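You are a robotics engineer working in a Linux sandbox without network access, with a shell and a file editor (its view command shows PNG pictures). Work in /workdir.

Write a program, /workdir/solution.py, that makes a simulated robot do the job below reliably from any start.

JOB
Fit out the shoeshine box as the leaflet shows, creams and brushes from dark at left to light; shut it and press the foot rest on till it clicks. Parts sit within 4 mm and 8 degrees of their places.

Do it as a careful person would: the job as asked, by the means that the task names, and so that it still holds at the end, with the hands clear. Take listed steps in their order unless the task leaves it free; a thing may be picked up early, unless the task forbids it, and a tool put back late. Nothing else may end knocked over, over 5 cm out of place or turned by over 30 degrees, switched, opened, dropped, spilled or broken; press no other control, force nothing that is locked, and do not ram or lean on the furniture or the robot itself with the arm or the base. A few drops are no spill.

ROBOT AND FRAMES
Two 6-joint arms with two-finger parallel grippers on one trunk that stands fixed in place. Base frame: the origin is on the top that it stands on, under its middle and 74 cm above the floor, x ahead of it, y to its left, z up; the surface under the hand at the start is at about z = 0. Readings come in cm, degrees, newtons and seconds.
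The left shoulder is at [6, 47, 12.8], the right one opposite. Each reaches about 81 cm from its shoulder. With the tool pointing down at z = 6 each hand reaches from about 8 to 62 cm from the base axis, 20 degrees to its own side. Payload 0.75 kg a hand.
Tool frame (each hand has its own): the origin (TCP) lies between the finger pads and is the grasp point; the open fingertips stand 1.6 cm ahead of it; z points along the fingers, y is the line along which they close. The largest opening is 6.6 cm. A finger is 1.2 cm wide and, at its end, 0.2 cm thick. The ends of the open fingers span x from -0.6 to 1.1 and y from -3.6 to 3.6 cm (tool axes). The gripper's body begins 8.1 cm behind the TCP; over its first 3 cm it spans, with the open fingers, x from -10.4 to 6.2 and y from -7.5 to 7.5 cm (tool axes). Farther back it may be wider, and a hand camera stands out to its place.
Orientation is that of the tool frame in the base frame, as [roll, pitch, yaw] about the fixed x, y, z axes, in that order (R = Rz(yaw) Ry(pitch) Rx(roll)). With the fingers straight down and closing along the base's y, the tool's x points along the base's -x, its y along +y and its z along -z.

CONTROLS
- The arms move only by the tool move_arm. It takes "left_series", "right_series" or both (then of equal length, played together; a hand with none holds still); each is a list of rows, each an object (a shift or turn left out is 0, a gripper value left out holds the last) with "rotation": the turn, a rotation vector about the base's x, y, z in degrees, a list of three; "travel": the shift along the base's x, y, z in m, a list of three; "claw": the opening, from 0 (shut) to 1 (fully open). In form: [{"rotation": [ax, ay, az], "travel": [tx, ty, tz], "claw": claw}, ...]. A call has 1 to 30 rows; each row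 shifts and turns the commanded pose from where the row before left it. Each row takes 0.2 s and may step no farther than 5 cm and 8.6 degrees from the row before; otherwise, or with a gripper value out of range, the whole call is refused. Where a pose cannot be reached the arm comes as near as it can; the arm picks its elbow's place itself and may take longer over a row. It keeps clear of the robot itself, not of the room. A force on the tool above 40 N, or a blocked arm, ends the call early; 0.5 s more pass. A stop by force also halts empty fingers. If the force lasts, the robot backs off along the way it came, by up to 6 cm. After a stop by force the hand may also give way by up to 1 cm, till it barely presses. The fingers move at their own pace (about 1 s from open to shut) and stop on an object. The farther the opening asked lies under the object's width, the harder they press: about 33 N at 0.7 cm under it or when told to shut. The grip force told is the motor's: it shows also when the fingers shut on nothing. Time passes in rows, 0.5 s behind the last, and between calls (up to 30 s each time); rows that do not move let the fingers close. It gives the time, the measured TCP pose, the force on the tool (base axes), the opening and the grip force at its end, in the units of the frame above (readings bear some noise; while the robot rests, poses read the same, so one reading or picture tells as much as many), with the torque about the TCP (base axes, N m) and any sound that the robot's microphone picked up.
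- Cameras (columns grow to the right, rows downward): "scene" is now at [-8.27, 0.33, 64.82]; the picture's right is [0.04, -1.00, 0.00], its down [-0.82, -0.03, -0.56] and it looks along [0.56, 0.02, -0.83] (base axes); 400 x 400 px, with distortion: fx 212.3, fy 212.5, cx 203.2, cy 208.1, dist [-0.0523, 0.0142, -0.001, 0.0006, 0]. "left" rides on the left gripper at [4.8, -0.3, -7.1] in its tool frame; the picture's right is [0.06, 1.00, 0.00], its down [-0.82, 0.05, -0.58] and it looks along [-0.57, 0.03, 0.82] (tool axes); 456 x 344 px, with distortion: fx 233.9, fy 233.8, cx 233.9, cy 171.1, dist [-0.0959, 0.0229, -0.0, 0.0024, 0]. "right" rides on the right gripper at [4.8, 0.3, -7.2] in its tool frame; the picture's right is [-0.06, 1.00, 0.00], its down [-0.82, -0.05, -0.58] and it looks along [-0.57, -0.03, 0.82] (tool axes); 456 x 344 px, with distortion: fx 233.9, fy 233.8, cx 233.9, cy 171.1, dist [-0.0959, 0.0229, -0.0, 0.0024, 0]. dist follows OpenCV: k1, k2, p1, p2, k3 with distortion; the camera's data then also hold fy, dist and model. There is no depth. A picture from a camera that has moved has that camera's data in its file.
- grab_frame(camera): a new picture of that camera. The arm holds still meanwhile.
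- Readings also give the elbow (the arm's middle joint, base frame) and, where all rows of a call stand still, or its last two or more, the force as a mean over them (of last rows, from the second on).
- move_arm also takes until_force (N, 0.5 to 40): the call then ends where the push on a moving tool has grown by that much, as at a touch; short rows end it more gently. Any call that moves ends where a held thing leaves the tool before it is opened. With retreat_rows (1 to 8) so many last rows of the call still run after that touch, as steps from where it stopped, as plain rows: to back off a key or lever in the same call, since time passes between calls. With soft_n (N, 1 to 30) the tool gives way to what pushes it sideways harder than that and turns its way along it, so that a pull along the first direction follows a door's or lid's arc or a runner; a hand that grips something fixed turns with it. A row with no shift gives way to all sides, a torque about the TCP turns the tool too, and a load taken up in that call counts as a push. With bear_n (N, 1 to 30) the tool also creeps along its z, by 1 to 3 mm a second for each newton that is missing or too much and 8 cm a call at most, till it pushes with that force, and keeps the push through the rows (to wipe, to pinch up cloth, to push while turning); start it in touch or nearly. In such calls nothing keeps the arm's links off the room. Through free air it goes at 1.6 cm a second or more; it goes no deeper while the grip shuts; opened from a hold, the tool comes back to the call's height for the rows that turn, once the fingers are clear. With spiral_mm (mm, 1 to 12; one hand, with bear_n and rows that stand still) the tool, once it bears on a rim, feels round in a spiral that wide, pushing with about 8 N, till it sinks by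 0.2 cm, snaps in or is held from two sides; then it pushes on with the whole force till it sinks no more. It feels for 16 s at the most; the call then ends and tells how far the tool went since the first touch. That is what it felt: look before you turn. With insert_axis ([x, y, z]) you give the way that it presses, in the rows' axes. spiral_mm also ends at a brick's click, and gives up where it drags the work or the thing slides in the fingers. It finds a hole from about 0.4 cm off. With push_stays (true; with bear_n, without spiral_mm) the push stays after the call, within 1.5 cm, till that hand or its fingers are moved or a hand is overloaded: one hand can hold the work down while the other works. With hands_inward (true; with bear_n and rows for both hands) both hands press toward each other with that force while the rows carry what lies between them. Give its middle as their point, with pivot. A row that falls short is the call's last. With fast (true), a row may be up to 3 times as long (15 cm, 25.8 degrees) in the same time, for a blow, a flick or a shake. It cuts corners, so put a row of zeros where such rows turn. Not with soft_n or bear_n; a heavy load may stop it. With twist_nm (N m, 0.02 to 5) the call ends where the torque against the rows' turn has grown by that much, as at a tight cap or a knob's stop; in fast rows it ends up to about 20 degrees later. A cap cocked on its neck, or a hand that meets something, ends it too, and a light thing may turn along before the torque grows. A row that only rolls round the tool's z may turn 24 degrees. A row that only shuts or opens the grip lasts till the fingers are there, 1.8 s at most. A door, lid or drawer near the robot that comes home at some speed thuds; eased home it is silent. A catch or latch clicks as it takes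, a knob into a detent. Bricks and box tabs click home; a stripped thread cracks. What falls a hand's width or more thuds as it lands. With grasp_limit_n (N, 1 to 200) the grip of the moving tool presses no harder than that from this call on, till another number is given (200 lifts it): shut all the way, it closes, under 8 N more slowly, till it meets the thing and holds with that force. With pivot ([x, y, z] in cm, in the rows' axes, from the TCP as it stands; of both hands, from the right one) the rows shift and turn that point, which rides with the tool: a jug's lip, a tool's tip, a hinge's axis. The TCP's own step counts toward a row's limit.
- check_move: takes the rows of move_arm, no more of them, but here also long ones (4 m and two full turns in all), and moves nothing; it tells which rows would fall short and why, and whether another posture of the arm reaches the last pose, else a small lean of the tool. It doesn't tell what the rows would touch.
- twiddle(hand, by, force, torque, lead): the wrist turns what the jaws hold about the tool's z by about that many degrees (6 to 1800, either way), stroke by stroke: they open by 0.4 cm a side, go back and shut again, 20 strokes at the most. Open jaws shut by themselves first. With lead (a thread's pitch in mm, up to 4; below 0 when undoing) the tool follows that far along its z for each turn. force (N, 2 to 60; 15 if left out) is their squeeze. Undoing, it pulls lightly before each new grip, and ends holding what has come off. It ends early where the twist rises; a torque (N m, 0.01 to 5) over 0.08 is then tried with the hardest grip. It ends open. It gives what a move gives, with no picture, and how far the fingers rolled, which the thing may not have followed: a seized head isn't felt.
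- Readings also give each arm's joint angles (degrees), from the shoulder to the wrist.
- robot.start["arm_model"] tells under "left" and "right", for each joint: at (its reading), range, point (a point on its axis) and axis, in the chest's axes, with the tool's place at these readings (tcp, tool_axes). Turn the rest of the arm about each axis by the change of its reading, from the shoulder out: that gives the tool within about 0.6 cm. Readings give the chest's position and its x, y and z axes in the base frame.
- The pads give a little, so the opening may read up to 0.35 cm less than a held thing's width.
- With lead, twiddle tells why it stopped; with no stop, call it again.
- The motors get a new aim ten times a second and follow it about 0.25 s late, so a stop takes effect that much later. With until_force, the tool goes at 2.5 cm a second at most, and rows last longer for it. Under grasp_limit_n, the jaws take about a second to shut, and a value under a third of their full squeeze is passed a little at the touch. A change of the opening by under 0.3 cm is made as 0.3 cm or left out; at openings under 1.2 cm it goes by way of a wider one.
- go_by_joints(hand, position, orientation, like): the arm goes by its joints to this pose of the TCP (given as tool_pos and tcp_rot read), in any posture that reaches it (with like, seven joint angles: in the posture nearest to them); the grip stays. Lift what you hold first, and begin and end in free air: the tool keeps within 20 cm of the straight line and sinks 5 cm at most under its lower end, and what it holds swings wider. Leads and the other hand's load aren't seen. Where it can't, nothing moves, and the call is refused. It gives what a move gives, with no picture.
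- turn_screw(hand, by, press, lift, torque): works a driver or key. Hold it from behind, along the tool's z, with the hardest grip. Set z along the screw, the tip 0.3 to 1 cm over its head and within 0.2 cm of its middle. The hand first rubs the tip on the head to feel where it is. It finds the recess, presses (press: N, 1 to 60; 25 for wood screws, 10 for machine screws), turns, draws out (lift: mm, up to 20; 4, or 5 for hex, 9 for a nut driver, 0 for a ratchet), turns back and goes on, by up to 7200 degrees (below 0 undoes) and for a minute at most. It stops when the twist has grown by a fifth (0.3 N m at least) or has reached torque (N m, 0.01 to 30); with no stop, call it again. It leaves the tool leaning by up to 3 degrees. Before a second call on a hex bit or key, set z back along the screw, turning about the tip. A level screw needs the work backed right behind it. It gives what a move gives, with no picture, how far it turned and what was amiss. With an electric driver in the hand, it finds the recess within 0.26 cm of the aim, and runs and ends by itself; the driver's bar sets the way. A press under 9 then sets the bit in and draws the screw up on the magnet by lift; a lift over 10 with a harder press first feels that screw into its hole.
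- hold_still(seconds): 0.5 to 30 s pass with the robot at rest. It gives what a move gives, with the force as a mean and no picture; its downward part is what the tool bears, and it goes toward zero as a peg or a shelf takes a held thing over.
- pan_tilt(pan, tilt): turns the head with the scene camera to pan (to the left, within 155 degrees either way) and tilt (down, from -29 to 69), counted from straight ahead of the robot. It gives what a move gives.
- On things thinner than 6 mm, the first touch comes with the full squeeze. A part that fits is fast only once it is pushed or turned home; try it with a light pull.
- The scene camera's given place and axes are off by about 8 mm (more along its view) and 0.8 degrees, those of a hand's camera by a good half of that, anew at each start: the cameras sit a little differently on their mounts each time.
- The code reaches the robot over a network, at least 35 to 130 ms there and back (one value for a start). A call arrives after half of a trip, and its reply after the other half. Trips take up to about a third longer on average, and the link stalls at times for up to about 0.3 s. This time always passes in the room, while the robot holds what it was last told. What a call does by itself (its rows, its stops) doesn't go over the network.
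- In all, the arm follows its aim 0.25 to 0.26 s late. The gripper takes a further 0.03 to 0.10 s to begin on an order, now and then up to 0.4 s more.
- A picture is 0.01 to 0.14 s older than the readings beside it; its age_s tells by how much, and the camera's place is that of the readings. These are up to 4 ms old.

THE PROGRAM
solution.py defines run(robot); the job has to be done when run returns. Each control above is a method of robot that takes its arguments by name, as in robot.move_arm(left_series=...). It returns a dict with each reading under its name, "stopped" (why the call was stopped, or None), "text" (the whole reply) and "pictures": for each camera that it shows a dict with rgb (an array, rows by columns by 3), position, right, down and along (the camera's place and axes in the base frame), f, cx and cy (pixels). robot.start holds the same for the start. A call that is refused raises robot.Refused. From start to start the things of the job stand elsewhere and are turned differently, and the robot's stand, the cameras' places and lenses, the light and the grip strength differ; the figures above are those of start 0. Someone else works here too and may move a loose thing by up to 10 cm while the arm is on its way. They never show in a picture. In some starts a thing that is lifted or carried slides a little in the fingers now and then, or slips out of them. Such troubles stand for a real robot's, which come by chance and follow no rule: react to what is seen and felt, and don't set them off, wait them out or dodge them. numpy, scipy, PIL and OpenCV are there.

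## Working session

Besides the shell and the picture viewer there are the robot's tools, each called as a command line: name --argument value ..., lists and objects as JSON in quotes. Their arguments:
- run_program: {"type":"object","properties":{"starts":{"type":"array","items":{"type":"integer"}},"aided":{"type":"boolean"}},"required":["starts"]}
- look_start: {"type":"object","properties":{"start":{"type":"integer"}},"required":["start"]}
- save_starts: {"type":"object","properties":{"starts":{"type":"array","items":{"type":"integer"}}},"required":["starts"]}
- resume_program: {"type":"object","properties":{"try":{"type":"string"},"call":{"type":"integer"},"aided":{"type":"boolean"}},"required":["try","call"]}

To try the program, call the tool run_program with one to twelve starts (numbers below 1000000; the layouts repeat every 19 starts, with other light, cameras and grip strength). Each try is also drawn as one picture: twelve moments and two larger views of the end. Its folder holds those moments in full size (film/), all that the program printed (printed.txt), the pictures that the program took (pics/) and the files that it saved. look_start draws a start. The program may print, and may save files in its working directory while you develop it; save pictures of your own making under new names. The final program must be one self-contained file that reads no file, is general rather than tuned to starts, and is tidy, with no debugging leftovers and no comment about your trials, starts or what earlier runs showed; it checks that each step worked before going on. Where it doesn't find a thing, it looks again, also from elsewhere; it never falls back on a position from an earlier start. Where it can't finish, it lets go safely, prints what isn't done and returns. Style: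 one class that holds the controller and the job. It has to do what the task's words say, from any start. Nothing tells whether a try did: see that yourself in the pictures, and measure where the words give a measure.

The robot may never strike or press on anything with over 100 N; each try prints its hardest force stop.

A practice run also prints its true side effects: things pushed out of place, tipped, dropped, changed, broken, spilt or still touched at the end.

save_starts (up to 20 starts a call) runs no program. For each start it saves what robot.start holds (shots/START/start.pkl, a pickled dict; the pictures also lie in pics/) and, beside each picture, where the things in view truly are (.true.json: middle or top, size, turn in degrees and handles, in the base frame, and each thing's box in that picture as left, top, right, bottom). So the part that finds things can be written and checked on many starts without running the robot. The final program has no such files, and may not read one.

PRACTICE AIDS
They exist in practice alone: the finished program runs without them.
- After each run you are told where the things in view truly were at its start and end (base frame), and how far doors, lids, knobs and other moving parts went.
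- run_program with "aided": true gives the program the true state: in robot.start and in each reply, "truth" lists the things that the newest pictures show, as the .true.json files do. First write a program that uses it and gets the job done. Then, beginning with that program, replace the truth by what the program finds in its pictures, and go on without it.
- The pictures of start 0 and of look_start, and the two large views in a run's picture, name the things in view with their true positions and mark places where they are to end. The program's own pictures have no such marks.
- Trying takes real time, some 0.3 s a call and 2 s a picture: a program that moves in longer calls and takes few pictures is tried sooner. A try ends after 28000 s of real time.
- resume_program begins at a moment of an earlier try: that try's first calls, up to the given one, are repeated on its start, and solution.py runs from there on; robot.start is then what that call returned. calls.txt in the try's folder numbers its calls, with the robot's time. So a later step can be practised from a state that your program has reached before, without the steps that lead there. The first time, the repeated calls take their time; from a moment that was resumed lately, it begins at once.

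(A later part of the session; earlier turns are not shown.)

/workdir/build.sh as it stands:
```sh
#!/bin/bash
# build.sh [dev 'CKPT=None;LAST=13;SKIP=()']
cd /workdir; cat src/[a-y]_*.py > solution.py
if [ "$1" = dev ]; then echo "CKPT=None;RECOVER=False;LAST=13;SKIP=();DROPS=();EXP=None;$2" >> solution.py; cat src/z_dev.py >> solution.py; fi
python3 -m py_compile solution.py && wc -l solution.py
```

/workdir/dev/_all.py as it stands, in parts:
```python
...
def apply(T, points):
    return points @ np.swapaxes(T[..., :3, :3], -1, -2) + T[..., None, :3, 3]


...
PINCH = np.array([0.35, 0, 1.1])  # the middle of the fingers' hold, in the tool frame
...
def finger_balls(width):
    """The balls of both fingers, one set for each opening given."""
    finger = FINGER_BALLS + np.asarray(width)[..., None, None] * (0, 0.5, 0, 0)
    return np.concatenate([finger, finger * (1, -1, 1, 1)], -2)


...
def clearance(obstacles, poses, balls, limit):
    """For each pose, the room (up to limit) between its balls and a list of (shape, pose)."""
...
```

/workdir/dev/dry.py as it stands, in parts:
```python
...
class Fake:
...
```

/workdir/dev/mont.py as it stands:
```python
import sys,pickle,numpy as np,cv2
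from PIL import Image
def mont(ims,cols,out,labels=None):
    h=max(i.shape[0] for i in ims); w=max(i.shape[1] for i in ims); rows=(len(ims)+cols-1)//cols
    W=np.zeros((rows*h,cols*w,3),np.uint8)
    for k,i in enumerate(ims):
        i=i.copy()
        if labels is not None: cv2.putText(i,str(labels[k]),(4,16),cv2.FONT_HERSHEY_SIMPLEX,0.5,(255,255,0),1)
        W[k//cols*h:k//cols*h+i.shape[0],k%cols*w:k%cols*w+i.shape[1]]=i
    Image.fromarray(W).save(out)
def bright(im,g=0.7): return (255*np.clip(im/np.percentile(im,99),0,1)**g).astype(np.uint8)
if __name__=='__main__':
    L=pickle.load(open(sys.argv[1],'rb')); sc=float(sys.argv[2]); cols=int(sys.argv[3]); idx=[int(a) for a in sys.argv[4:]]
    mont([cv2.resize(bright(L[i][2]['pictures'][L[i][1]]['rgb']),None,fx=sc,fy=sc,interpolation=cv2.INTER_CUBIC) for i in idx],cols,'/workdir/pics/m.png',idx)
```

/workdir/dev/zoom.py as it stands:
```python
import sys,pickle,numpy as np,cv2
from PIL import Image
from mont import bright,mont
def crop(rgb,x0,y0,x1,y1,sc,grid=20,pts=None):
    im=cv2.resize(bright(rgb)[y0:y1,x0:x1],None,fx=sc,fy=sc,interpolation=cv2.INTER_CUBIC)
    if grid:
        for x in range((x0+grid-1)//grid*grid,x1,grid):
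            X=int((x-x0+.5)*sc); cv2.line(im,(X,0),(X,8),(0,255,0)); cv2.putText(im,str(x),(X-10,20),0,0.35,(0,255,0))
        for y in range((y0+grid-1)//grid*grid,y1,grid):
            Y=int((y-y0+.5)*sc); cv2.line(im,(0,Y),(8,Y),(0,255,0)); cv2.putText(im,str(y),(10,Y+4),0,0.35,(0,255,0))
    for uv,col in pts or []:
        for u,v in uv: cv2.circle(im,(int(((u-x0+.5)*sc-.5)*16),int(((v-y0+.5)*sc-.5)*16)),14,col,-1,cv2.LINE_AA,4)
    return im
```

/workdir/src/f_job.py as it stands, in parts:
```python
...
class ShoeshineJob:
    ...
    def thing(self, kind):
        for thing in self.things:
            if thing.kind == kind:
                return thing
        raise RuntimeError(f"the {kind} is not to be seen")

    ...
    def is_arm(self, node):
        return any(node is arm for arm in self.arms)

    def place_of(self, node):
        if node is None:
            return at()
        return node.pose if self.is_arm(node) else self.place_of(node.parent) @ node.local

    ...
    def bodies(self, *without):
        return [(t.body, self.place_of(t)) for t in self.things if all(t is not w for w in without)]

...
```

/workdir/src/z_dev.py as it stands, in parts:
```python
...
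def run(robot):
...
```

```bash
cd /workdir && cat src/b_model.py | sed -n 1,261p; cat dev/dry.py
```

```text
# ------------------------------------------------------------ solid models

(BLUE, TABLE, WOOD, PALE, BLACK, BROWN, WHITE, CREAM, GREY, RED, ORANGE, BRASS,
 CARD, HOLE, ROBOT) = range(15)
UNKNOWN = -1
BOARD_TOP = 0.9


def solid(corners, colour, form="hull", step=0.4):
    """A convex body: its planes, and samples of its edges with both face normals."""
    corners = np.array(corners, float)
    hull = ConvexHull(corners)
    planes, face = np.unique(np.round(hull.equations, 5) + 0.0, axis=0, return_inverse=True)
    normals, samples = planes[face.ravel(), :3], []
    for i, (triangle, neighbours) in enumerate(zip(hull.simplices, hull.neighbors)):
        for k, j in enumerate(neighbours):
            if j > i and normals[i] @ normals[j] < 0.9999:
                a, b = corners[np.delete(triangle, k)]
                count = max(1, round(norm(b - a) / step))
                samples += [(a + (b - a) * (n + 0.5) / count, unit(b - a), normals[i], normals[j])
                            for n in range(count)]
    low, high = corners.min(0), corners.max(0)
    return SimpleNamespace(planes=planes, samples=np.array(samples), colour=colour, form=form,
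                           triangles=corners[hull.simplices], normals=normals,
                           centre=(low + high) / 2, half=(high - low) / 2,
                           radius=norm(corners - (low + high) / 2).max())


def span(a):
    return (-a, a) if np.isscalar(a) else a


def spots(xs, ys, zs):
    return [(x, y, z) for x in xs for y in ys for z in zs]


def block(x, y, z, colour, step=0.4):
    return solid(spots(span(x), span(y), span(z)), colour, "block", step)


def drum(radius, z, colour, x=0.0, y=0.0, bevels=(0.0, 0.0)):
    low, high = bevels
    rings = [(radius - low, z[0]), (radius, z[0] + low), (radius, z[1] - high), (radius - high, z[1])]
    corners = [(x + r * np.cos(a), y + r * np.sin(a), h)
               for a in np.radians(range(0, 360, 15)) for r, h in rings]
    return solid(corners, colour, "drum")


def shape(solids, painted=()):
    """A rigid body of several solids; painted ones are seen but have no bulk."""
    low = np.min([s.centre - s.half for s in solids], 0)
    high = np.max([s.centre + s.half for s in solids], 0)
    seen = [*solids, *painted]
    return SimpleNamespace(solids=solids, seen=seen, samples=np.vstack([s.samples for s in seen]),
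                           corners=np.unique(np.vstack([s.triangles for s in solids]).reshape(-1, 3), axis=0),
                           centre=(low + high) / 2, half=(high - low) / 2)


def ribs(x, y, z, along):
    """The two ribs of a groove for a divider that runs along x or y."""
    sides = (np.array([-0.85, -0.35]), np.array([0.35, 0.85]))
    if along == "x":
        return [block(x, y + side, z, PALE) for side in sides]
    return [block(x + side, y, z, PALE) for side in sides]


def box_shape():
    z, rib = (0.8, 7.4), (0.8, 4.8)
    return shape(
        [block(8.4, 12.9, (0, 0.8), WOOD), block((-8.4, -7.5), 12.9, z, WOOD),
         block((7.5, 8.4), 12.9, z, WOOD), block(7.5, (-12.9, -12), z, WOOD),
         block(7.5, (12, 12.9), z, WOOD), block(2.8, (-15.9, -12.9), (0, 4), WOOD),
         block(5.5, (12.9, 16.5), (0, 3), WOOD),
         *ribs(0, (-12, -11.3), rib, "y"), *ribs(0, (11.3, 12), rib, "y"),
         *ribs((6.8, 7.5), 0, rib, "x"), *ribs((-7.5, -6.8), 4, rib, "x"),
         *ribs((-7.5, -6.8), -4, rib, "x")],
        [block(1.6, (-15.15, -14.55), (3.9, 4.01), HOLE),
         *(drum(0.65, (2.9, 3.01), HOLE, x, 14.9) for x in (-3.2, 3.2))])


def jar_shape(colour):
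    return shape([drum(2.29, (0, 0.9), colour, bevels=(0.12, 0)), drum(2.32, (0.9, 3.0), PALE),
                  drum(2.29, (3.0, 3.7), colour), drum(2.35, (3.7, 5.2), colour, bevels=(0, 0.1))])


def brush_shape(colour, bristles):
    bulges = 0.45 * unit(np.array(spots(*[(-1, 0, 1)] * 3)))
    back = (np.array(spots((-1.55, 1.55), (-4.55, 4.55), (2.22, 2.95)))[:, None] + bulges).reshape(-1, 3)
    tufts = spots(span(1.6), span(4.32), (0, 1.77)) + spots(span(1.42), span(4.5), (0, 1.77))
    return shape([solid(back, colour, "block"), solid(tufts, bristles, "block")])


def foot_shape():
    outline = ((1.2, -5.65), (1.76, -5.1), (2.55, 2.4), (1.94, 4.56), (0.63, 5.65))
    plate = [(s * x, y, z) for s in (-1, 1) for x, y in outline for z in (1.6, 2.1)]
    return shape([block(2, (-3.6, 3.35), (0, 1.6), GREY), solid(plate, GREY),
                  block(1.9, (-2.25, -1.75), (2.1, 2.7), GREY)])


def horn_shape():
    outline = ((1.5, 0), (1.5, 2.9), (0.89, 9.9), (0.38, 10.5))
    return shape([solid([(s * x, y, z) for s in (-1, 1) for y in (-0.2, 0.2)
                         for x, z in outline], RED)])


def leaflet_shape():
    sheet = apply(pose(turn(1, -28), (8.7, 0, 0.2)),
                  np.array([(x, y, z) for x in span(0.2) for y in span(21) for z in (0, 29.7)]))
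    struts = [[(x, y + d, z) for x, z in ((8.5, 0.3), (-7.5, 0.3), (-1.8, 19.5)) for d in (-0.15, 0.15)]
              for y in (-12.5, 12.5)]
    return shape([solid(sheet, CARD, "slab", step=1), block(9.65, 21, (0, 0.3), CARD, step=1),
                  *(solid(strut, CARD, step=1) for strut in struts)])


def divider_stand(at_y):
    return shape([block(x, (y - 0.5, y + 0.5), (0, 1.1), PALE)
                  for x in ((-1.02, -0.35), (0.35, 1.02)) for y in (-at_y, at_y)])


SHAPES = {
    "table": shape([block((-12, 69), 72, (-3, 0), TABLE, step=50)]),
    "board": shape([block(16.5, 43, (0, BOARD_TOP), BLUE, step=1)]),
    "leaflet": leaflet_shape(),
    "box": box_shape(),
    "lid": shape([block(8.4, 12.9, (0.55, 1.25), WOOD), block(7.4, 11.9, (0, 0.55), WOOD),
                  block(2, 3.45, (1.25, 4.45), WOOD),
                  *(drum(0.37, (4.45, 5.5), BRASS, 0, y, (0, 0.1)) for y in (-2, 2))]),
    "long divider": shape([block(0.3, 11.9, (0, 4), PALE), *ribs((0.3, 1), 0, (0, 3.9), "x"),
                           *ribs((-1, -0.3), 4, (0, 3.9), "x"),
                           *ribs((-1, -0.3), -4, (0, 3.9), "x")]),
    "short divider": shape([block(0.3, 3.5, (0, 4), PALE)]),
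    "black cream": jar_shape(BLACK),
    "brown cream": jar_shape(BROWN),
    "white cream": jar_shape(WHITE),
    "black brush": brush_shape(BLACK, BLACK),
    "cream brush": brush_shape(CREAM, PALE),
    "foot rest": foot_shape(),
    "dauber": shape([drum(0.6, (0, 6.2), ORANGE), drum(1.24, (6.23, 7.52), ORANGE),
                     drum(1.19, (7.52, 9.1), GREY, bevels=(0, 0.22))]),
    "shoe horn": horn_shape(),
}
STANDS = {
    "long divider": divider_stand(9.5),
    "short divider": divider_stand(2.5),
    "dauber": shape([drum(1.3, (0, 2), PALE)]),
    "shoe horn": shape([block(2.3, 1, (0, 2.1), PALE)]),
}
# Room that is left alone: over the board while things on it are unknown, and the table beside it.
OVER_BOARD = shape([block(16.5, 43, (0, 11.5), UNKNOWN, step=50)])
BESIDE_BOARD = shape([block(25, y, (0, 7), UNKNOWN, step=50) for y in ((-80, -49), (49, 80))])

# Sections of a finger: z, the range in x, and the range in y from its tip's pad outward.
FINGER = np.array([(1.6, -0.11, 0.89, 0.0, 0.15), (-4.4, -2.3, 2.1, 0.62, 2.75),
                   (-8.1, -2.3, 2.1, 0.3, 2.2)])
PINCH = np.array([0.35, 0, 1.1])  # the middle of the fingers' hold, in the tool frame
TIP = np.array([0.39, 0, 1.6])
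WIDEST = 6.61
PALM = (((-2, 2), (-7.5, 7.5), (-10.3, -8.1)), ((-10.4, -2), (-2.4, 2.4), (-13, -8.3)),
        ((2, 6.2), (-1.6, 1.6), (-11, -8.3)), ((-3, 3), (-3, 3), (-22, -10.3)))
UPPER_ARM = (((-2.3, 2.3), (-3, 3), (5, 32.3)), ((1, 8.2), (-5, 5), (27.7, 32.3)))
FOREARM = (((0, 30), (-2.7, 2.7), (-2.5, 2.5)), ((-1.5, 7), (-5.2, 5.2), (-1.6, 1.6)))


@lru_cache(maxsize=256)
def fingers_shape(width, grown=0.0, sections=3):
    """The fingers at an opening, in the tool frame."""
    sections = FINGER[:sections] + grown * np.array([1, -1, 1, -1, 1])
    fingers = [solid([(x, side * (width / 2 + y), z) for z, *s in sections for x in s[:2] for y in s[2:]],
                     ROBOT, step=0.25) for side in (-1, 1)]
    knuckles = [block((0, 2.75), side * (width / 2 + np.array([1, 4.5])), (-7, -4.05), ROBOT) for side in (-1, 1)]
    return shape(fingers, knuckles if grown else ())


@lru_cache(maxsize=16)
def link_shape(blocks, grown=0.0):
    return shape([block(*(np.add(side, (-grown, grown)) for side in sides), ROBOT, step=50)
                  for sides in blocks])


def filling(blocks):
    """Balls (x, y, z, radius) that fill some blocks, with small ones along their edges."""
    balls = []
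    for sides in blocks:
        low, high = np.array(sides, float).T
        radius = (high - low).min() / 2
        axes = [np.linspace(a + radius, b - radius, max(2, int((b - a) / radius / 1.3 + 0.3)))
                if b - a > 2.6 * radius else [(a + b) / 2] for a, b in zip(low, high)]
        balls += [(*centre, 1.1 * radius) for centre in spots(*axes)]
        core = block(*np.add(sides, (0.6, -0.6)), ROBOT, step=3)
        balls += [(*centre, 0.8) for centre in core.samples[:, 0]]
    return np.array(balls)


def finger_filling():
    """Balls along the finger on the +y side, its pad at y = 0."""
    balls = []
    for z in (1.5, 1.1, 0.6, 0.1, -0.5, -1.1, -1.8, -2.6, -3.5, -4.4, -5.6, -7):
        x0, x1, y0, y1 = (np.interp(-z, -FINGER[:, 0], column) for column in FINGER[:, 1:].T)
        radius = (y1 - y0) / 2
        balls += [(x, y0 + radius, z, radius) for x in np.linspace(x0 + radius, x1 - radius, 3)]
        balls += [(x, y1 - 0.08, z, 0.08) for x in (x0 + 0.08, x1 - 0.08)]
    return np.array(balls)


FINGER_BALLS, PALM_BALLS = finger_filling(), filling(PALM)
UPPER_BALLS, FORE_BALLS = filling(UPPER_ARM), filling(FOREARM)


def finger_balls(width):
    """The balls of both fingers, one set for each opening given."""
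    finger = FINGER_BALLS + np.asarray(width)[..., None, None] * (0, 0.5, 0, 0)
    return np.concatenate([finger, finger * (1, -1, 1, 1)], -2)


def outline(body, count=120):
    """Some points on a body's edges, as balls of no size."""
    points = body.samples[::max(1, len(body.samples) // count), 0]
    return np.c_[points, np.zeros(len(points))]


def distance(body, points):
    """Signed distance of points from a solid; for a hull, a lower bound of it."""
    if body.form in ("hull", "slab"):
        d = points @ body.planes[:, :3].T + body.planes[:, 3]
    else:
        d = np.abs(points - body.centre) - body.half
    if body.form == "hull":
        return d.max(-1)
    if body.form == "drum":
        d = np.c_[norm(points[:, :2] - body.centre[:2]) - body.half[0], d[:, 2]]
    return norm(np.maximum(d, 0)) + np.minimum(d.max(-1), 0)


def clearance(obstacles, poses, balls, limit):
    """For each pose, the room (up to limit) between its balls and a list of (shape, pose)."""
    centres = apply(poses, balls[..., :3])
    points = centres.reshape(-1, 3)
    radii = np.broadcast_to(balls[..., 3], centres.shape[:-1]).ravel()
    room = np.full(len(points), float(limit))
    columns, reach = np.ascontiguousarray(points.T), radii + limit
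    for body, T in obstacles:
        centre, half = apply(T, body.centre)[0], np.abs(T[:3, :3]) @ body.half
        near = np.nonzero(np.abs(columns[2] - centre[2]) < half[2] + reach)[0]
        for k in (1, 0):
            near = near[np.abs(columns[k, near] - centre[k]) < half[k] + reach[near]]
        local, size, far = (points[near] - T[:3, 3]) @ T[:3, :3], radii[near], reach[near]
        for part in body.solids if len(near) else ():
            k = part.half.argmin()
            close = np.nonzero(np.abs(local[:, k] - part.centre[k]) < part.half[k] + far)[0]
            gap = distance(part, local[close]) - size[close]
            room[near[close]] = np.minimum(room[near[close]], gap)
    return room.reshape(centres.shape[:-1]).min(-1)


def gap_between(obstacles, body, poses, limit):
    """For each pose of a body, the room between it and the obstacles, from all the edges of both."""
    points = np.vstack([apply(T, other.samples[:, 0]) for other, T in obstacles])
    return np.minimum(clearance(obstacles, poses, outline(body, len(body.samples)), limit),
                      clearance([(body, at())], inv(poses), np.c_[points, np.zeros(len(points))], limit))
# dry.py STARTS... : planning only, with true poses and a perfect robot. env V=1 verbose
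exec(open('/workdir/dev/lib.py').read())
V=os.environ.get('V'); JIT=float(os.environ.get('JIT',0))
class Fake:
    class Refused(Exception): pass
    def __init__(s,n):
        s.start=start(n); s.T={h:tool_reading(s.start,h) for h in HANDS}; s.w={h:6.61 for h in HANDS}; s.t=0; s.n=0; s.hold=0
    def out(s):
        s.t+=.5; s.n+=1; o=dict(stopped=None,text='')
        for h in HANDS: o.update({h+'_tcp_rot':Rotation.from_matrix(s.T[h][:3,:3]).as_euler('xyz',degrees=True),h+'_tool_pos':s.T[h][:3,3],h+'_gripper_width':s.w[h],h+'_joint angles':[1]*7})
        return o
    def go_by_joints(s,hand,position,orientation,like):
        s.T[hand]=pose(Rotation.from_euler('xyz',orientation,degrees=True).as_matrix(),position); return s.out()
    def pan_tilt(s,**k): return s.out()
    def move_arm(s,**k):
        for h in HANDS:
            for r in k.get(h+'_series',[]):
                s.t+=.2; s.T[h]=pose(motion(np.r_[0,0,0,r.get('rotation',[0,0,0])])[:3,:3]@s.T[h][:3,:3],s.T[h][:3,3]+100*np.array(r.get('travel',[0,0,0])))
                if 'claw' in r: s.w[h]=r['claw']*6.61 or s.hold
        return s.out()
PLAY=PLAY*0+1e-6
def desc(T): return 'p%s z%s'%(T[:3,3].round(1),T[:3,2].round(2))
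class Dry(ShoeshineJob):
    def look(s,eye,last=None,keen=False):
        s.pics+=1
        for t in s.things: t.quality=.7
    def survey(s):
        r=np.random.default_rng(s.n)
        for k,T in sorted(layout(s.n)[1:],key=lambda e:e[0]!='board'):
            T=T@at(*r.normal(size=2)*JIT,0,r.normal()*JIT*2)
            s.add_thing(k,SHAPES[k],T,np.zeros((6,6))).sure=True
            if k in STANDS: s.add_thing('stand',STANDS[k],T,np.zeros((6,6)))
        s.surveyed=True
    def take_stock(s):
        for t in s.nodes:
            if getattr(t,'lost',0): s.add_thing(t.kind,t.body,None,None); t.parent,t.local=None,t.was; t.sure=True
        for t in s.things: t.sure=True
    def forget(s,t): t.was=s.place_of(t); t.was[2,3]=.9; super().forget(t)
    def take_hold(s,p):
        s.robot.hold=p.width; s.out+=p.arm.name[0].upper(); s.costs.append(p.cost)
        if V: print('  take',p.arm.name,'%.2f'%p.cost,desc(s.place_of(p.thing)@p.tool),solve(p.arm,s.place_of(p.thing)@p.tool).round())
        return super().take_hold(p)
    def feel_in(s,t,step,rel): s.glide(t.parent,s.aim(t,step,rel,HANDLING[t.kind].gate+1.5)); s.glide(t.parent,s.aim(t,step,rel,rel[2,3])); return True
    def let_go(s,t,step,rel):
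        if V: print('  put',t.parent.name,twist(rel),desc(t.parent.pose),t.parent.angles.round())
        s.out+='(%.1f%s)'%(s.costs[0],'' if rel[2,3]<.35 else ' d%.1f'%rel[2,3]); super().let_go(t,step,rel); t.local=STEPS[step][2]
    def press(s,*a): s.robot.hold=0; s.pressing=True; super().press(*a); s.clicked=True; s.pressing=False
    def do_step(s,step):
        s.out+=' %d:'%step; s.costs=[]; s.now=step
        if V: print('STEP',step)
        super().do_step(step)
    def send(s,arm,commands):
        if s.surveyed and not s.pressing:
            u,f,t=links(arm,np.array(commands)); B=s.bodies(arm.held)
            r=arm_clearance(B,u,f).min(); p=clearance(B,t,PALM_BALLS,3).min()
            if r<s.room[0]: s.room[:2]=r,s.now
            if p<s.room[2]: s.room[2:]=p,s.now
        super().send(arm,commands)
    def watch_posts(s,*a):
        r=super().watch_posts(*a)
        if len(r)<3: s.out+='!w%d'%len(r)
        return r
_p=print
for n in map(int,sys.argv[1:]):
    j=Dry(Fake(n)); j.n=n; j.out=''; j.pics=0; j.room=[9,0,9,0]; j.now=0; j.pressing=False; t0=time.time()
    def print(*a):
        if V: _p(*a)
        elif 'Setback' in a[0]: j.out+='['+str(a[1])[:22]+']'
        elif 'Not' in a[0]: j.out+=' FAIL'
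    j.run(); _p(n,j.out,'| arm %.1f@%d palm %.1f@%d'%tuple(j.room),'t',round(j.robot.t),'pics',j.pics,'cpu',round(time.time()-t0),flush=True)
```

```bash
cd /workdir && cat dev/lib.py | head -30; cat > dev/dv.py <<'EOF'
# dv.py STARTS: divider picks only: pinch point and room of the shut fingers
src=open('/workdir/dev/dry.py').read().split('_p=print')[0]
exec(src)
class D2(Dry):
    def take_hold(s,p):
        if not s.is_arm(p.thing.parent):
            T=s.place_of(p.thing)@p.tool
            room=clearance(s.bodies(p.thing),T[None],finger_balls(np.array([p.width])),2)[0]
            s.out+='{%s room %.2f}'%(apply(p.grip,PINCH)[0][1:].round(1),room)
        return super().take_hold(p)
    def do_step(s,step):
        if step>=4: raise SystemExit
        super().do_step(step)
_p=print
for n in map(int,sys.argv[1:]):
    j=D2(Fake(n)); j.n=n; j.out=''; j.pics=0; j.room=[9,0,9,0]; j.now=0; j.pressing=False; t0=time.time()
    def print(*a):
        if 'Setback' in a[0]: j.out+='['+str(a[1])[:22]+']'
    try: j.run()
    except SystemExit: pass
    _p(n,j.out,'cpu',round(time.time()-t0),flush=True)
EOF
./build.sh; ls shots | sort -n | tr '\n' ' '; (python3 dev/dv.py 0 1 2 3 4 5 6 7 8 9 > /tmp/a.txt 2>&1 & python3 dev/dv.py 10 11 12 13 14 15 16 17 18 > /tmp/b.txt 2>&1; wait); cat /tmp/a.txt /tmp/b.txt
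```

```text
import sys,pickle,json,time,glob,os
_src=''.join(open(f).read() for f in sorted(glob.glob('/workdir/src/[a-y]_*.py')))
open('/workdir/dev/_all.py','w').write(_src)
exec(compile(_src,'/workdir/dev/_all.py','exec'))
from zoom import crop
from mont import mont
np.set_printoptions(precision=2,suppress=True,linewidth=220)
def start(s): return pickle.load(open(f'/workdir/shots/{s}/start.pkl','rb'))
def truth(s): return json.load(open(f'/workdir/shots/{s}/pics/000_scene.true.json'))['things']
LAYOUT=[('table',0,0,0,0),('board',50.5,3.85,0,0),('box',47,-.5,.9,0),('lid',50.5,-29.8,.9,90),('long divider',63,-1,.9,0),('short divider',39,21,.9,90),('short divider',39,26,.9,90),('short divider',39,31,.9,90),('black cream',49,30.5,.9,0),('brown cream',49,38.5,.9,0),('white cream',49,22.5,.9,0),('black brush',63.2,37.5,.9,0),('cream brush',56,37.5,.9,0),('dauber',56.5,21,.9,0),('dauber',56.5,27,.9,0),('shoe horn',39,39,.9,0),('foot rest',63.3,23.1,.9,0)]
def leaflet(s):
    t=[t for t in truth(s) if 'leaflet' in t['name']][0]; return at(*t['centre'][:2],0,t['yaw']-90)
def layout(s): return [(k,at(*v)) for k,*v in LAYOUT]+[('leaflet',leaflet(s))]
def draw(rgb,fits,box=None,sc=1):
    pts=[]
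    for f in fits:
        if f is not None: e=f.edges; pts+=[(e.pixel[e.found>0.4],(0,255,0)),(e.pixel[e.found<=0.4],(255,0,255))]
    return crop(rgb,*(box or (0,0,rgb.shape[1],rgb.shape[0])),sc,0,pts)
2387 solution.py
0 1 2 3 4 5 6 7 8 9 10 11 12 13 14 15 16 17 18 77 500 501 502 503 504 505 506 507 508 509 510 511 512 513 514 515 516 517 518 519 520 521 522 523 524 525 526 527 528 529 530 531 532 533 534 535 536 537 538 0  0:{[-7.5  2.8] room 1.45}RL(5.2) 1:{[-2.6  2.8] room 1.21}LRLR(8.0) 2:{[-1.3  2.8] room 1.35}L(0.2) 3:{[-2.6  2.8] room 0.78}LR(5.6 d1.5) cpu 14
1  0:{[-7.5  2.8] room 1.45}RL(5.2) 1:{[-2.6  2.8] room 1.21}LRLR(8.0) 2:{[-1.3  2.8] room 1.35}L(0.2) 3:{[-2.6  2.8] room 0.78}LR(5.6 d1.5) cpu 8
2  0:{[-7.5  2.8] room 1.45}RL(5.2) 1:{[-1.3  2.8] room 1.26}L(1.3 d1.5) 2:{[0. 2.] room 1.43}L(0.0) 3:{[0.  2.8] room 1.95}L(1.0 d1.5) cpu 6
3  0:{[-7.5  2.8] room 1.45}RL(5.2) 1:{[-2.6  2.8] room 1.21}LRLR(8.0) 2:{[0.  2.8] room 1.99}L(0.5 d1.5) 3:{[-2.6  2.8] room 0.78}LR(5.6 d1.5) cpu 8
4  0:{[-7.5  2.8] room 1.45}RL(5.2) 1:{[-2.6  2.8] room 1.21}LRLR(8.0) 2:{[-1.3  2.8] room 1.35}L(0.2) 3:{[-2.6  2.8] room 0.78}LR(5.6 d1.5) cpu 7
5  0:{[-7.5  2.8] room 1.45}RL(5.2) 1:{[-2.6  2.8] room 1.21}LRLR(8.0) 2:{[-1.3  2.8] room 1.35}L(0.2) 3:{[-2.6  2.8] room 0.78}LR(5.6 d1.5) cpu 8
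6  0:{[-7.5  2.8] room 1.45}RL(5.2) 1:{[-2.6  2.8] room 1.21}LRLR(8.0) 2:{[0. 2.] room 1.43}L(0.0) 3:{[0.  2.8] room 1.95}L(1.1 d1.5) cpu 7
7  0:{[-7.5  2.8] room 1.45}RL(5.2) 1:{[-2.6  2.8] room 1.21}LRLR(8.0) 2:{[-1.3  2.8] room 1.35}L(0.2) 3:{[-2.6  2.8] room 0.78}LR(5.6 d1.5) cpu 8
8  0:{[-7.5  2.8] room 1.45}RL(5.3) 1:{[-2.6  2.8] room 1.21}LRLR(8.0) 2:{[0.  2.8] room 1.99}L(0.7 d1.5) 3:{[-2.6  2.8] room 0.78}LR(5.6 d1.5) cpu 8
9  0:{[-7.5  2.8] room 1.45}RL(5.2) 1:{[-2.6  2.8] room 1.21}LRLR(8.0) 2:{[0. 2.] room 1.43}L(0.0) 3:{[0.  2.8] room 1.95}L(1.1 d1.5) cpu 7
10  0:{[-7.5  2.8] room 1.45}RL(5.2) 1:{[-2.6  2.8] room 1.21}LRLR(8.0) 2:{[0. 2.] room 1.43}L(0.0) 3:{[-2.6  2.8] room 0.78}LR(5.6 d1.5) cpu 14
11  0:{[-7.5  2.8] room 1.45}RL(5.2) 1:{[-2.6  2.8] room 1.21}LRLR(8.0) 2:{[-1.3  2.8] room 1.35}L(0.2) 3:{[-2.6  2.8] room 0.78}LR(5.6 d1.5) cpu 8
12  0:{[-7.5  2.8] room 1.45}RL(5.2) 1:{[-2.6  2.8] room 1.21}LRLR(8.0) 2:{[-1.3  2.8] room 1.35}L(0.2) 3:{[-2.6  2.8] room 0.78}LR(5.6 d1.5) cpu 7
13  0:{[-7.5  2.8] room 1.45}RL(5.4) 1:{[-2.6  2.8] room 1.21}LRLR(8.0) 2:{[0.  2.8] room 1.99}L(0.8 d1.5) 3:{[-2.6  2.8] room 0.78}LR(5.6 d1.5) cpu 8
14  0:{[-7.5  2.8] room 1.45}RL(5.2) 1:{[-2.6  2.8] room 1.21}LRLR(8.0) 2:{[0.  2.8] room 1.97}L(0.1) 3:{[-2.6  2.8] room 0.78}LR(5.6 d1.5) cpu 8
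15  0:{[-7.5  2.8] room 1.45}RL(5.2) 1:{[0. 2.] room 1.37}LRLR(8.0) 2:{[0. 2.] room 1.43}L(0.0) 3:{[0.  2.8] room 1.95}L(1.0 d1.5) cpu 9
16  0:{[-7.5  2.8] room 1.45}RL(5.2) 1:{[-2.6  2.8] room 1.21}LRLR(8.0) 2:{[0.  2.8] room 1.97}L(0.1) 3:{[-2.6  2.8] room 0.78}LR(5.6 d1.5) cpu 7
17  0:{[-7.5  2.8] room 1.45}RL(5.2) 1:{[2.6 2.8] room 1.00}LRLR(8.0) 2:{[0. 2.] room 1.43}L(0.0) 3:{[0.  2.8] room 1.95}L(1.0 d1.5) cpu 7
18  0:{[-7.5  2.8] room 1.45}RL(5.2) 1:{[-2.6  2.8] room 1.21}LRLR(8.0) 2:{[0.  2.8] room 1.97}L(0.1) 3:{[-2.6  2.8] room 0.78}LR(5.6 d1.5) cpu 8
```

```bash
cd /workdir && ls runs | tail -20; ls runs/038*; grep -n -i "plan\|miss\|Setback\|take" runs/038*/dev.txt | cut -c1-220 | head -60
```

```text
035_start76
035_start77
035_start87
035_start88
036_start110
036_start111
036_start112
036_start113
036_start114
036_start115
036_start116
036_start117
036_start118
036_start119
036_start120
036_start121
037_start116
038_start101
038_start111
038_start116
runs/038_start101:
calls.txt
ckpt165.pkl
ckpt233.pkl
ckpt26.pkl
ckpt265.pkl
ckpt338.pkl
ckpt77.pkl
dev.txt
film
film.png
log.pkl
moves.pkl
pics
printed.txt
solution.py

runs/038_start111:
calls.txt
ckpt115.pkl
ckpt196.pkl
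ckpt237.pkl
ckpt246.pkl
ckpt257.pkl
ckpt267.pkl
ckpt277.pkl
ckpt326.pkl
ckpt35.pkl
ckpt398.pkl
dev.txt
film
film.png
log.pkl
moves.pkl
pics
printed.txt
solution.py

runs/038_start116:
calls.txt
ckpt107.pkl
ckpt141.pkl
ckpt175.pkl
ckpt23.pkl
ckpt246.pkl
ckpt71.pkl
dev.txt
film
film.png
log.pkl
moves.pkl
pics
printed.txt
solution.py
runs/038_start101/dev.txt:52: plan right 4.85 p[62.6 -9.5  4.6] z[ 0.08  0.86 -0.5 ] cam[-0.  -0.5 -0.9] [ 20.  63.  40.  63.  62. -89.]
runs/038_start101/dev.txt:63: holds 38 right width 0.54 miss [ 0.16 -0.12 -0.02 -3.86 -0.35 -2.29]
runs/038_start101/dev.txt:67: plan left 0.86 p[39.6 14.6 18.2] z[ 0.18 -0.27 -0.95] cam[-0.1  1.  -0.3] [-42.   9.  89.  -5.  63.  44.]
runs/038_start101/dev.txt:71: holds 49 left width 0.49 miss [ 0.07  0.05 -0.05 -0.02 -0.36  0.15]
runs/038_start101/dev.txt:96: plan left 7.99 p[35.7 25.8  4.8] z[ 0.5  -0.   -0.87] cam[-0.9  0.  -0.5] [-47.   2. 131.  42.  33. -80.]
runs/038_start101/dev.txt:107: holds 88 left width 0.49 miss [ 0.2   0.38  0.09 -0.63  0.96  0.8 ]
runs/038_start101/dev.txt:111: plan right 5.62 p[40.2  5.4 16.8] z[ 0.19  0.98 -0.01] cam[-0.1  0.  -1. ] [  47.   32.   96.  134.   47. -140.]
runs/038_start101/dev.txt:121: holds 103 right width 0.49 miss [ 0.1  -0.11 -0.06  0.19  0.42  0.03]
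runs/038_start101/dev.txt:125: plan left 3.21 p[40.7  9.5 22.7] z[-0.12 -0.99  0.02] cam[ 0.3 -0.   1. ] [ -25.   20.  103. -102.   75.  -72.]
runs/038_start101/dev.txt:129: holds 117 left width 0.49 miss [-0.03 -0.07 -0.01  0.14 -0.05 -0.02]
runs/038_start101/dev.txt:135: plan right 0.39 p[40.5  5.1 17.8] z[-0.03  0.6  -0.8 ] cam[-0.1 -0.8 -0.6] [ 49.  38.  50.  27.  66. -41.]
runs/038_start101/dev.txt:139: holds 134 right width 0.49 miss [-0.12  0.04  0.03  0.26 -0.08  0.18]
runs/038_start101/dev.txt:167: plan left 0.04 p[38.4 20.8  4.1] z[-0.17 -0.   -0.98] cam[ 1.   0.  -0.2] [-36.  24.  93.  -6.  71. 146.]
runs/038_start101/dev.txt:178: holds 178 left width 0.49 miss [-0.09  0.04 -0.1  -0.25  0.72  0.47]
runs/038_start101/dev.txt:231: plan left 1.01 p[38.1 30.9  4.8] z[ 0.64  0.   -0.77] cam[-0.8 -0.  -0.6] [ -40.   -1.  140.   73.   26. -105.]
runs/038_start101/dev.txt:242: holds 244 left width 0.49 miss [ 0.08  0.24 -0.    0.04  0.35  0.72]
runs/038_start101/dev.txt:263: plan left 8.54 p[48.5 30.4  4.5] z[ 0.34  0.01 -0.94] cam[-0.9 -0.  -0.3] [-25.  17. 107.  14.  39. -36.]
runs/038_start101/dev.txt:274: holds 277 left width 4.51 miss [-0.28 -0.14 -0.14  0.85 -0.89  0.33]
runs/038_start101/dev.txt:278: plan right 6.53 p[40.6  6.2 17.9] z[-0.39  0.88 -0.25] cam[-0.3  0.2  1. ] [40. 47. 55. 78. 72. 73.]
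runs/038_start101/dev.txt:282: holds 289 right width 4.43 miss [-0.   -0.04 -0.04  0.05 -0.11  0.24]
runs/038_start101/dev.txt:286: plan left 4.04 p[47.3  8.  17.9] z[ 0.8  -0.16 -0.58] cam[-0.4 -0.9 -0.3] [ -55.   19.   90.   58.   42. -147.]
runs/038_start101/dev.txt:290: holds 303 left width 4.48 miss [ 0.08  0.08  0.06 -0.32 -0.23 -0.25]
runs/038_start101/dev.txt:294: plan right 1.32 p[48.1 -9.3 18.6] z[-0.03  0.52 -0.85] cam[-0.3 -0.8 -0.5] [ 33.  31.  58.  28.  76. -45.]
runs/038_start101/dev.txt:300: holds 317 right width 4.59 miss [-0.03  0.01  0.04  0.02 -0.01 -0.12]
runs/038_start111/dev.txt:51: plan right 5.69 p[ 63.4 -11.6   4.6] z[ 0.06  0.86 -0.5 ] cam[-0.  -0.5 -0.9] [ 18.  64.  37.  62.  65. -89.]
runs/038_start111/dev.txt:56: holds 44 right width 0.55 miss [ 0.1  -0.05  0.05 -4.39  0.17 -2.4 ]
runs/038_start111/dev.txt:60: plan left 0.86 p[47.3 16.4 18.3] z[ 0.19 -0.27 -0.94] cam[-0.1  1.  -0.3] [-34.  19.  76.  -8.  68.  53.]
runs/038_start111/dev.txt:70: holds 58 left width 0.49 miss [-0.08  0.1  -0.28 -0.64 -0.27  0.  ]
runs/038_start111/dev.txt:135: plan left 8.00 p[42.  26.5  4.8] z[-0. -0. -1.] cam[-1. -0.  0.] [-30.  18. 101.  -0.  61. -30.]
runs/038_start111/dev.txt:142: holds 124 left width 0.49 miss [ 0.01  0.06  0.07 -0.41  0.48 -0.23]
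runs/038_start111/dev.txt:146: plan right 5.59 p[41.1  5.8 17.5] z[-0.03  0.94 -0.34] cam[-0.   0.3  0.9] [44. 33. 78. 82. 45. 80.]
runs/038_start111/dev.txt:150: holds 136 right width 0.49 miss [ 0.06  0.07 -0.02 -0.03  0.1  -0.05]
runs/038_start111/dev.txt:154: plan left 3.19 p[42.3 -6.1 23.7] z[-0.43 -0.9  -0.08] cam[-0.2 -0.   1. ] [-38.  51.  42. -86.  78. -79.]
runs/038_start111/dev.txt:158: holds 149 left width 0.49 miss [ 0.04 -0.03  0.05  0.2   0.   -0.13]
runs/038_start111/dev.txt:164: plan right 0.38 p[41.1 -9.8 17.5] z[-0.03  0.56 -0.83] cam[-0.1 -0.8 -0.6] [ 36.  17.  84.  32.  63. -61.]
runs/038_start111/dev.txt:168: holds 166 right width 0.49 miss [ 0.06  0.03 -0.01 -0.02  0.19 -0.5 ]
runs/038_start111/dev.txt:195: plan left 0.10 p[39.  21.5  4.9] z[ 0.34  0.   -0.94] cam[-0.9 -0.  -0.3] [-44.  12. 113.  21.  42. -59.]
runs/038_start111/dev.txt:200: holds 206 left width 0.49 miss [-0.1  -0.02 -0.09 -0.24  0.15  0.06]
runs/038_start111/dev.txt:230: plan left 7.08 p[42.4 31.6  3.7] z[-0.5  -0.05 -0.87] cam[-0.9 -0.1  0.5] [-17.  34.  83. -11.  91. -20.]
runs/038_start111/dev.txt:235:## Setback: the fingers missed the short divider
runs/038_start111/dev.txt:236:   at take_hold < pick_up < fetch < do_step < work
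runs/038_start111/dev.txt:246: plan left 7.39 p[42.4 31.6  3.7] z[-0.5  -0.05 -0.87] cam[-0.9 -0.1  0.5] [-17.  34.  83. -11.  91. -20.]
runs/038_start111/dev.txt:253:## Setback: the fingers missed the short divider
runs/038_start111/dev.txt:254:   at take_hold < pick_up < fetch < do_step < work
runs/038_start111/dev.txt:265: plan left 7.32 p[42.4 31.6  3.7] z[-0.5  -0.05 -0.87] cam[-0.9 -0.1  0.5] [-17.  34.  83. -11.  91. -20.]
runs/038_start111/dev.txt:272: holds 286 left width 0.54 miss [-0.01 -0.01  0.1  -2.54 -0.    4.41]
runs/038_start111/dev.txt:278: plan right 3.27 p[41.1 -1.8 18.6] z[ 0.04  0.54 -0.84] cam[-0.2 -0.8 -0.5] [ 45.  26.  66.  23.  63. -39.]
runs/038_start111/dev.txt:282: holds 300 right width 0.49 miss [ 0.03  0.07  0.1  -0.08  0.57 -0.5 ]
runs/038_start111/dev.txt:305: plan left 8.54 p[48.9 31.3  4.4] z[ 0.18 -0.47 -0.87] cam[-0.3  0.8 -0.5] [ -9.  19. 107. -38.  45.  85.]
runs/038_start111/dev.txt:310: holds 334 left width 4.5 miss [ 0.08 -0.08  0.02  0.41  0.22  0.1 ]
runs/038_start111/dev.txt:314: plan right 6.57 p[49.  -8.8 17.8] z[-0.35  0.8  -0.48] cam[-0.4  0.3  0.9] [24. 43. 53. 61. 87. 72.]
runs/038_start111/dev.txt:318: holds 346 right width 4.48 miss [-0.06 -0.01  0.01  0.1   0.14  0.27]
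runs/038_start111/dev.txt:322: plan left 4.04 p[48.1  8.9 18.4] z[ 0.81 -0.16 -0.57] cam[-0.4 -0.9 -0.3] [ -53.   18.   90.   58.   41. -146.]
runs/038_start111/dev.txt:332: holds 363 left width 4.5 miss [ 0.07  0.12  0.03 -0.51  0.89  0.83]
runs/038_start111/dev.txt:336: plan right 1.27 p[41.6 -8.8 18.1] z[ 0.3   0.2  -0.93] cam[-0.9  0.2 -0.3] [49. 19. 76. -6. 65. 63.]
runs/038_start111/dev.txt:342: holds 378 right width 4.55 miss [-0.09 -0.06 -0.1  -0.01  0.04  0.03]
runs/038_start116/dev.txt:46: plan right 5.13 p[63.1 -9.6  4.6] z[ 0.08  0.86 -0.5 ] cam[-0.  -0.5 -0.9] [ 20.  64.  37.  62.  62. -87.]
runs/038_start116/dev.txt:51: holds 32 right width 0.54 miss [-0.12 -0.02 -0.07 -4.24 -0.09 -2.38]
runs/038_start116/dev.txt:55: plan left 0.86 p[40.2 14.6 18.9] z[ 0.19 -0.26 -0.95] cam[-0.1  1.  -0.3] [-42.  10.  87.  -4.  65.  45.]
runs/038_start116/dev.txt:59: holds 43 left width 0.48 miss [-0.06  0.03 -0.02 -0.01  0.01  0.11]
```

```bash
cd /workdir && cat src/z_dev.py | cut -c1-240
```

```text
# DEV HOOKS
import pickle, time, traceback, os, builtins
np.set_printoptions(precision=2, suppress=True, linewidth=200)
J=ShoeshineJob
LOG=[]; MOVES=[]
OUT=open('dev.txt','w',buffering=1)
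def P(*a): builtins.print(*a,file=OUT)
def print(*a):
    P('##',*a); builtins.print(*a)
    if 'Setback' in a[0] or 'Stopped' in a[0]: P('   at',' < '.join(f.name for f in traceback.extract_tb(a[1].__traceback__)[::-1] if f.name not in('new','f')))
class Spy:
    def __init__(s,r): s.r=r; s.start=pickle.load(open('/workdir/shots/0/start.pkl','rb')) if CKPT else r.start; s.Refused=r.Refused; s.n=0; s.last={}; s.pic=None; s.clock=0; s.dropped=set(); s.fuse=None; s.rng=np.random.default_rng(int(abs
    def __getattr__(s,k):
        def f(**kw):
            job=s.job; hand=k=='move_arm' and next(iter(kw))[:-7]; arm=hand and job.arms[HANDS.index(hand)]; forced=False
            if arm and arm.held and job.now in DROPS and job.now not in s.dropped and 'travel' in kw[hand+'_series'][0]:
                rows=[dict(x) for x in kw[hand+'_series']]; s.fuse=s.fuse if s.fuse is not None else int(s.rng.integers(3,19))
                if s.fuse<len(rows):
                    rows=rows[:s.fuse+3]; rows[s.fuse]['claw']=min((arm.width+.9)/WIDEST,1); s.r.move_arm(**{hand+'_series':rows}); s.n+=1
                    kw={hand+'_series':[{'claw':0}]}; s.dropped.add(job.now); s.fuse=None; forced=True
                else: s.fuse-=len(rows)
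            s.n+=1; r=getattr(s.r,k)(**kw)
            if forced: r['stopped']='forced drop'
            s.clock=r.get('clock',s.clock)
            if k=='grab_frame': s.pic=r
            else:
                s.last=r
                extra=[l for l in r['text'].split('\n') if not l.startswith(('clock','left_','right_','chest','head')) and 'joints allow' not in l and 'stops so far' not in l and 'hardest press' not in l]
                if r['stopped'] or extra: P('  !!',s.n,k,r['stopped'],' | '.join(extra)[:300],[r[h+'_wrist_force'] for h in HANDS])
            return r
        return f
def wrap(name,after=None,before=None):
    old=getattr(J,name)
    def new(self,*a,**k):
        if before: before(self,*a,**k)
        r=old(self,*a,**k)
        if after: after(self,r,*a,**k)
        return r
    setattr(J,name,new)
def bname(t): return next((k for k,v in {**SHAPES,**{'+'+k:v for k,v in STANDS.items()}}.items() if v is t.body),'*'+t.kind)
def unname(n): return STANDS[n[1:]] if n[0]=='+' else shape(SHAPES[n[1:]].solids+STANDS[n[1:]].solids) if n[0]=='*' else SHAPES[n]
def rel(s,t):
    T=s.place_of(t)
    try: S=s.seat_of(s.now)
    except RuntimeError: return twist(T)
    return twist(inv(S)@T) if norm(S[:3,3]-T[:3,3])<12 else twist(T)
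def after_look(self,cam,eye,last=None,keen=False):
    r=self.robot.pic
    LOG.append(dict(n=self.robot.n,eye=eye.name,C=self.place_of(eye),pic={k:v for k,v in r['pictures'][eye.name].items() if k!='rgb'},truth=r.get('truth'),last=last and last.kind,step=self.now,
        things=[(t.kind,bname(t),self.place_of(t),t.quality) for t in self.things],
        arms=[(a.angles,a.width,a.pose,a.fore_pose,a.upper_pose,a.errors,a.reading) for a in self.arms]))
    b=[t.quality for t in self.things if t.kind=='box']; d=lambda q: q if q is None else '%.2f'%q
    P('  look',self.robot.n,eye.name,'box',b and d(b[0]),'|',last and 'q '+str(d(last.quality)),last and rel(self,last),'bad:',[t.kind for t in self.things[1:] if t.quality==0 and t.kind not in('stand','leaflet')])
def desc(T): return 'p%s z%s cam%s'%(T[:3,3].round(1),T[:3,2].round(2),T[:3,0].round(1))
def save(self):
    r=self.robot; self.robot=None; tr=self.troubles; self.troubles=None; N=[t for t in self.nodes if hasattr(t,'body')]; B=[t.body for t in N]; names=[bname(t) for t in N]
    L=[a.lens.image for a in self.arms]
    for a in self.arms: a.lens.image=None
    for t,n in zip(N,names): t.body=n
    pickle.dump(self.__dict__,open('ckpt%d.pkl'%r.n,'wb'))
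    for t,b in zip(N,B): t.body=b
    for a,l in zip(self.arms,L): a.lens.image=l
    self.robot=r; self.troubles=tr
def before_step(self,step):
    self.now=step; P('STEP',step,STEPS[step][0],'call',self.robot.n,'clock',self.robot.clock,'cpu',round(time.process_time())); save(self)
    if step>LAST: raise KeyboardInterrupt
J.now=0
wrap('look',after_look); wrap('do_step',before=before_step)
wrap('recover',before=lambda s: (P('RECOVER',s.robot.n),s.surveyed and save(s)))
wrap('adopt',lambda s,r,e,t,f: P(' adopt',s.robot.n,e.name,t.kind,twist(s.place_of(t)).round(1),'q%.2f g%.1f sh%.2f sc%.0f'%(f.quality,f.seen.gain,f.seen.share,f.score) if hasattr(f,'quality') else 'together sc%.0f c%s tilt %.0f TRUE %s'%(f
wrap('spot_again',lambda s,r,*a: r is not None and P('  hint',r.round(1)))
_work=J.work
def work(s):
    while True:
        _work(s)
        if not DROPS or len(s.done)==len(STEPS): return
        step=min(set(range(len(STEPS)))-s.done); P('SKIP',step,STEPS[step][0],s.missing()); s.withdraw_hands(); s.setbacks=0; s.inspections=[]
        if any(a.held for a in s.arms) or set(s.missing())&set(LARGE[:3]): return
        for k in s.missing():
            WANTED[k]=sum(t.kind==k for t in s.things); s.done.update(sorted(i for i,x in enumerate(STEPS) if x[0]==k and i not in s.done)[WANTED[k]-sum(x[0]==k and i in s.done for i,x in enumerate(STEPS)):])
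        s.done.add(step)
        if step==9: s.done.add(10)
J.work=work
if DROPS: SETBACKS=4
wrap('forget',before=lambda s,t: P(' forget',s.robot.n,t.kind,twist(s.place_of(t)).round(1)))
wrap('survey',lambda s,r: [P(' found',t.kind,twist(s.place_of(t))[[0,1,5]].round(1),'votes %.0f'%t.votes) for t in s.things if t.kind in WANTED])
wrap('take_hold',before=lambda s,r: P(' plan',r.arm.name,'%.2f'%r.cost,desc(s.place_of(r.thing)@r.tool),solve(r.arm,s.place_of(r.thing)@r.tool).round()))
wrap('attach',lambda s,r,p,h: P(' holds',s.robot.n,p.arm.name,'width',p.arm.width,'miss',twist(h@p.grip)))
wrap('line_up',before=lambda s,th,st,rel: P(' put',th.parent.name,twist(rel),desc(s.seat_of(st)@rel@inv(th.local)),solve(th.parent,s.seat_of(st)@rel@inv(th.local)).round()))
wrap('plan_handover',lambda s,r,th,st: P(' way %.2f'%r.cost,*((desc(inv(th.local)),'->',desc(r.grip),'at',twist(r.part).round()) if r.cost<1e9 else ())))
def after_move(tag):
    def f(s,r,arm,*a,**k):
        if arm.held and norm(s.seat_of(s.now)[:3,3]-s.place_of(arm.held)[:3,3])<12:
            P('   ',tag,s.robot.n,rel(s,arm.held),'F',s.robot.last[arm.name+'_wrist_force'],arm.width)
        elif tag=='nudge' and arm.width<.1: P('    press',s.robot.n,arm.pose[:3,3],'F',s.robot.last[arm.name+'_wrist_force'])
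    return f
wrap('feel_in',lambda s,r,*a: P('  felt',r,'h %.2f'%s.heights(*a[:2]).max(),'box',twist(s.place_of(s.thing('box')))[[0,1,5]]))
wrap('sits_well',lambda s,r,t: P('  sits',r,'%.2f'%s.misplacement(t),rel(s,t)))
for _t in('wiggle','nudge','glide'): wrap(_t,after_move(_t))
wrap('drive',lambda s,r,a,path,pace: MOVES.append((s.robot.n,a.name,a.command.copy(),a.reading.copy(),a.side.copy(),a.held and a.held.kind,pace,a.lead.copy(),path[-1]-a.angles)))
wrap('set_opening',lambda s,r,a,w: w==0 and P('  shut',s.robot.n,a.name,a.width))
def after_nudge(s,r,arm,step):
    if not arm.held: P('    nudged',s.robot.n,'by',step,'tcp',arm.pose[:3,3],'side',arm.side,'F',s.robot.last[arm.name+'_wrist_force'])
wrap('nudge',after_nudge,before=lambda s,arm,step: arm.held or P('    before',arm.pose[:3,3],'side',arm.side))
wrap('anchor',lambda s,r,a: P(' anchor',s.robot.n,a.name,a.command-a.reading,a.lead,s.robot.last[a.name+'_joint angles']))
wrap('wide_fit',lambda s,r,cam,eye,t,*a: r and t.kind in WANTED and P('  wide',s.robot.n,eye.name,t.kind,'q%.2f leap %.1f'%(r.quality,r.leap),twist(inv(inv(s.place_of(eye))@s.place_of(t))@r.pose)))
def run(robot):
    job=J(Spy(robot)); job.robot.job=job
    try:
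        if CKPT:
            r=job.robot; d=job.__dict__; job.__dict__={**d,**pickle.load(open(CKPT,'rb'))}; job.troubles=d['troubles']; job.moved=job.moved if isinstance(job.moved,set) else set(); job.robot=r; r.n=int(CKPT.split('ckpt')[-1][:-4]); J.raise_
            for t in job.nodes:
                if hasattr(t,'body'): t.body=unname(t.body)
            if not RECOVER:
                old=J.recover; J.recover=lambda s: setattr(J,'recover',old)
        if EXP: exec(open(EXP).read(),{**globals(),'job':job,'s':job}); raise KeyboardInterrupt
        if SKIP: wrap('survey',lambda s,r: (s.done.update(SKIP),s.inspections.pop(0)))
        job.run()
    except KeyboardInterrupt: pass
    except Exception: traceback.print_exc(file=OUT); builtins.print(traceback.format_exc()[-300:])
    P('END',job.robot.n,job.robot.clock,round(time.process_time()))
    pickle.dump(LOG,open('log.pkl','wb')); pickle.dump(MOVES,open('moves.pkl','wb')); OUT.close()
```

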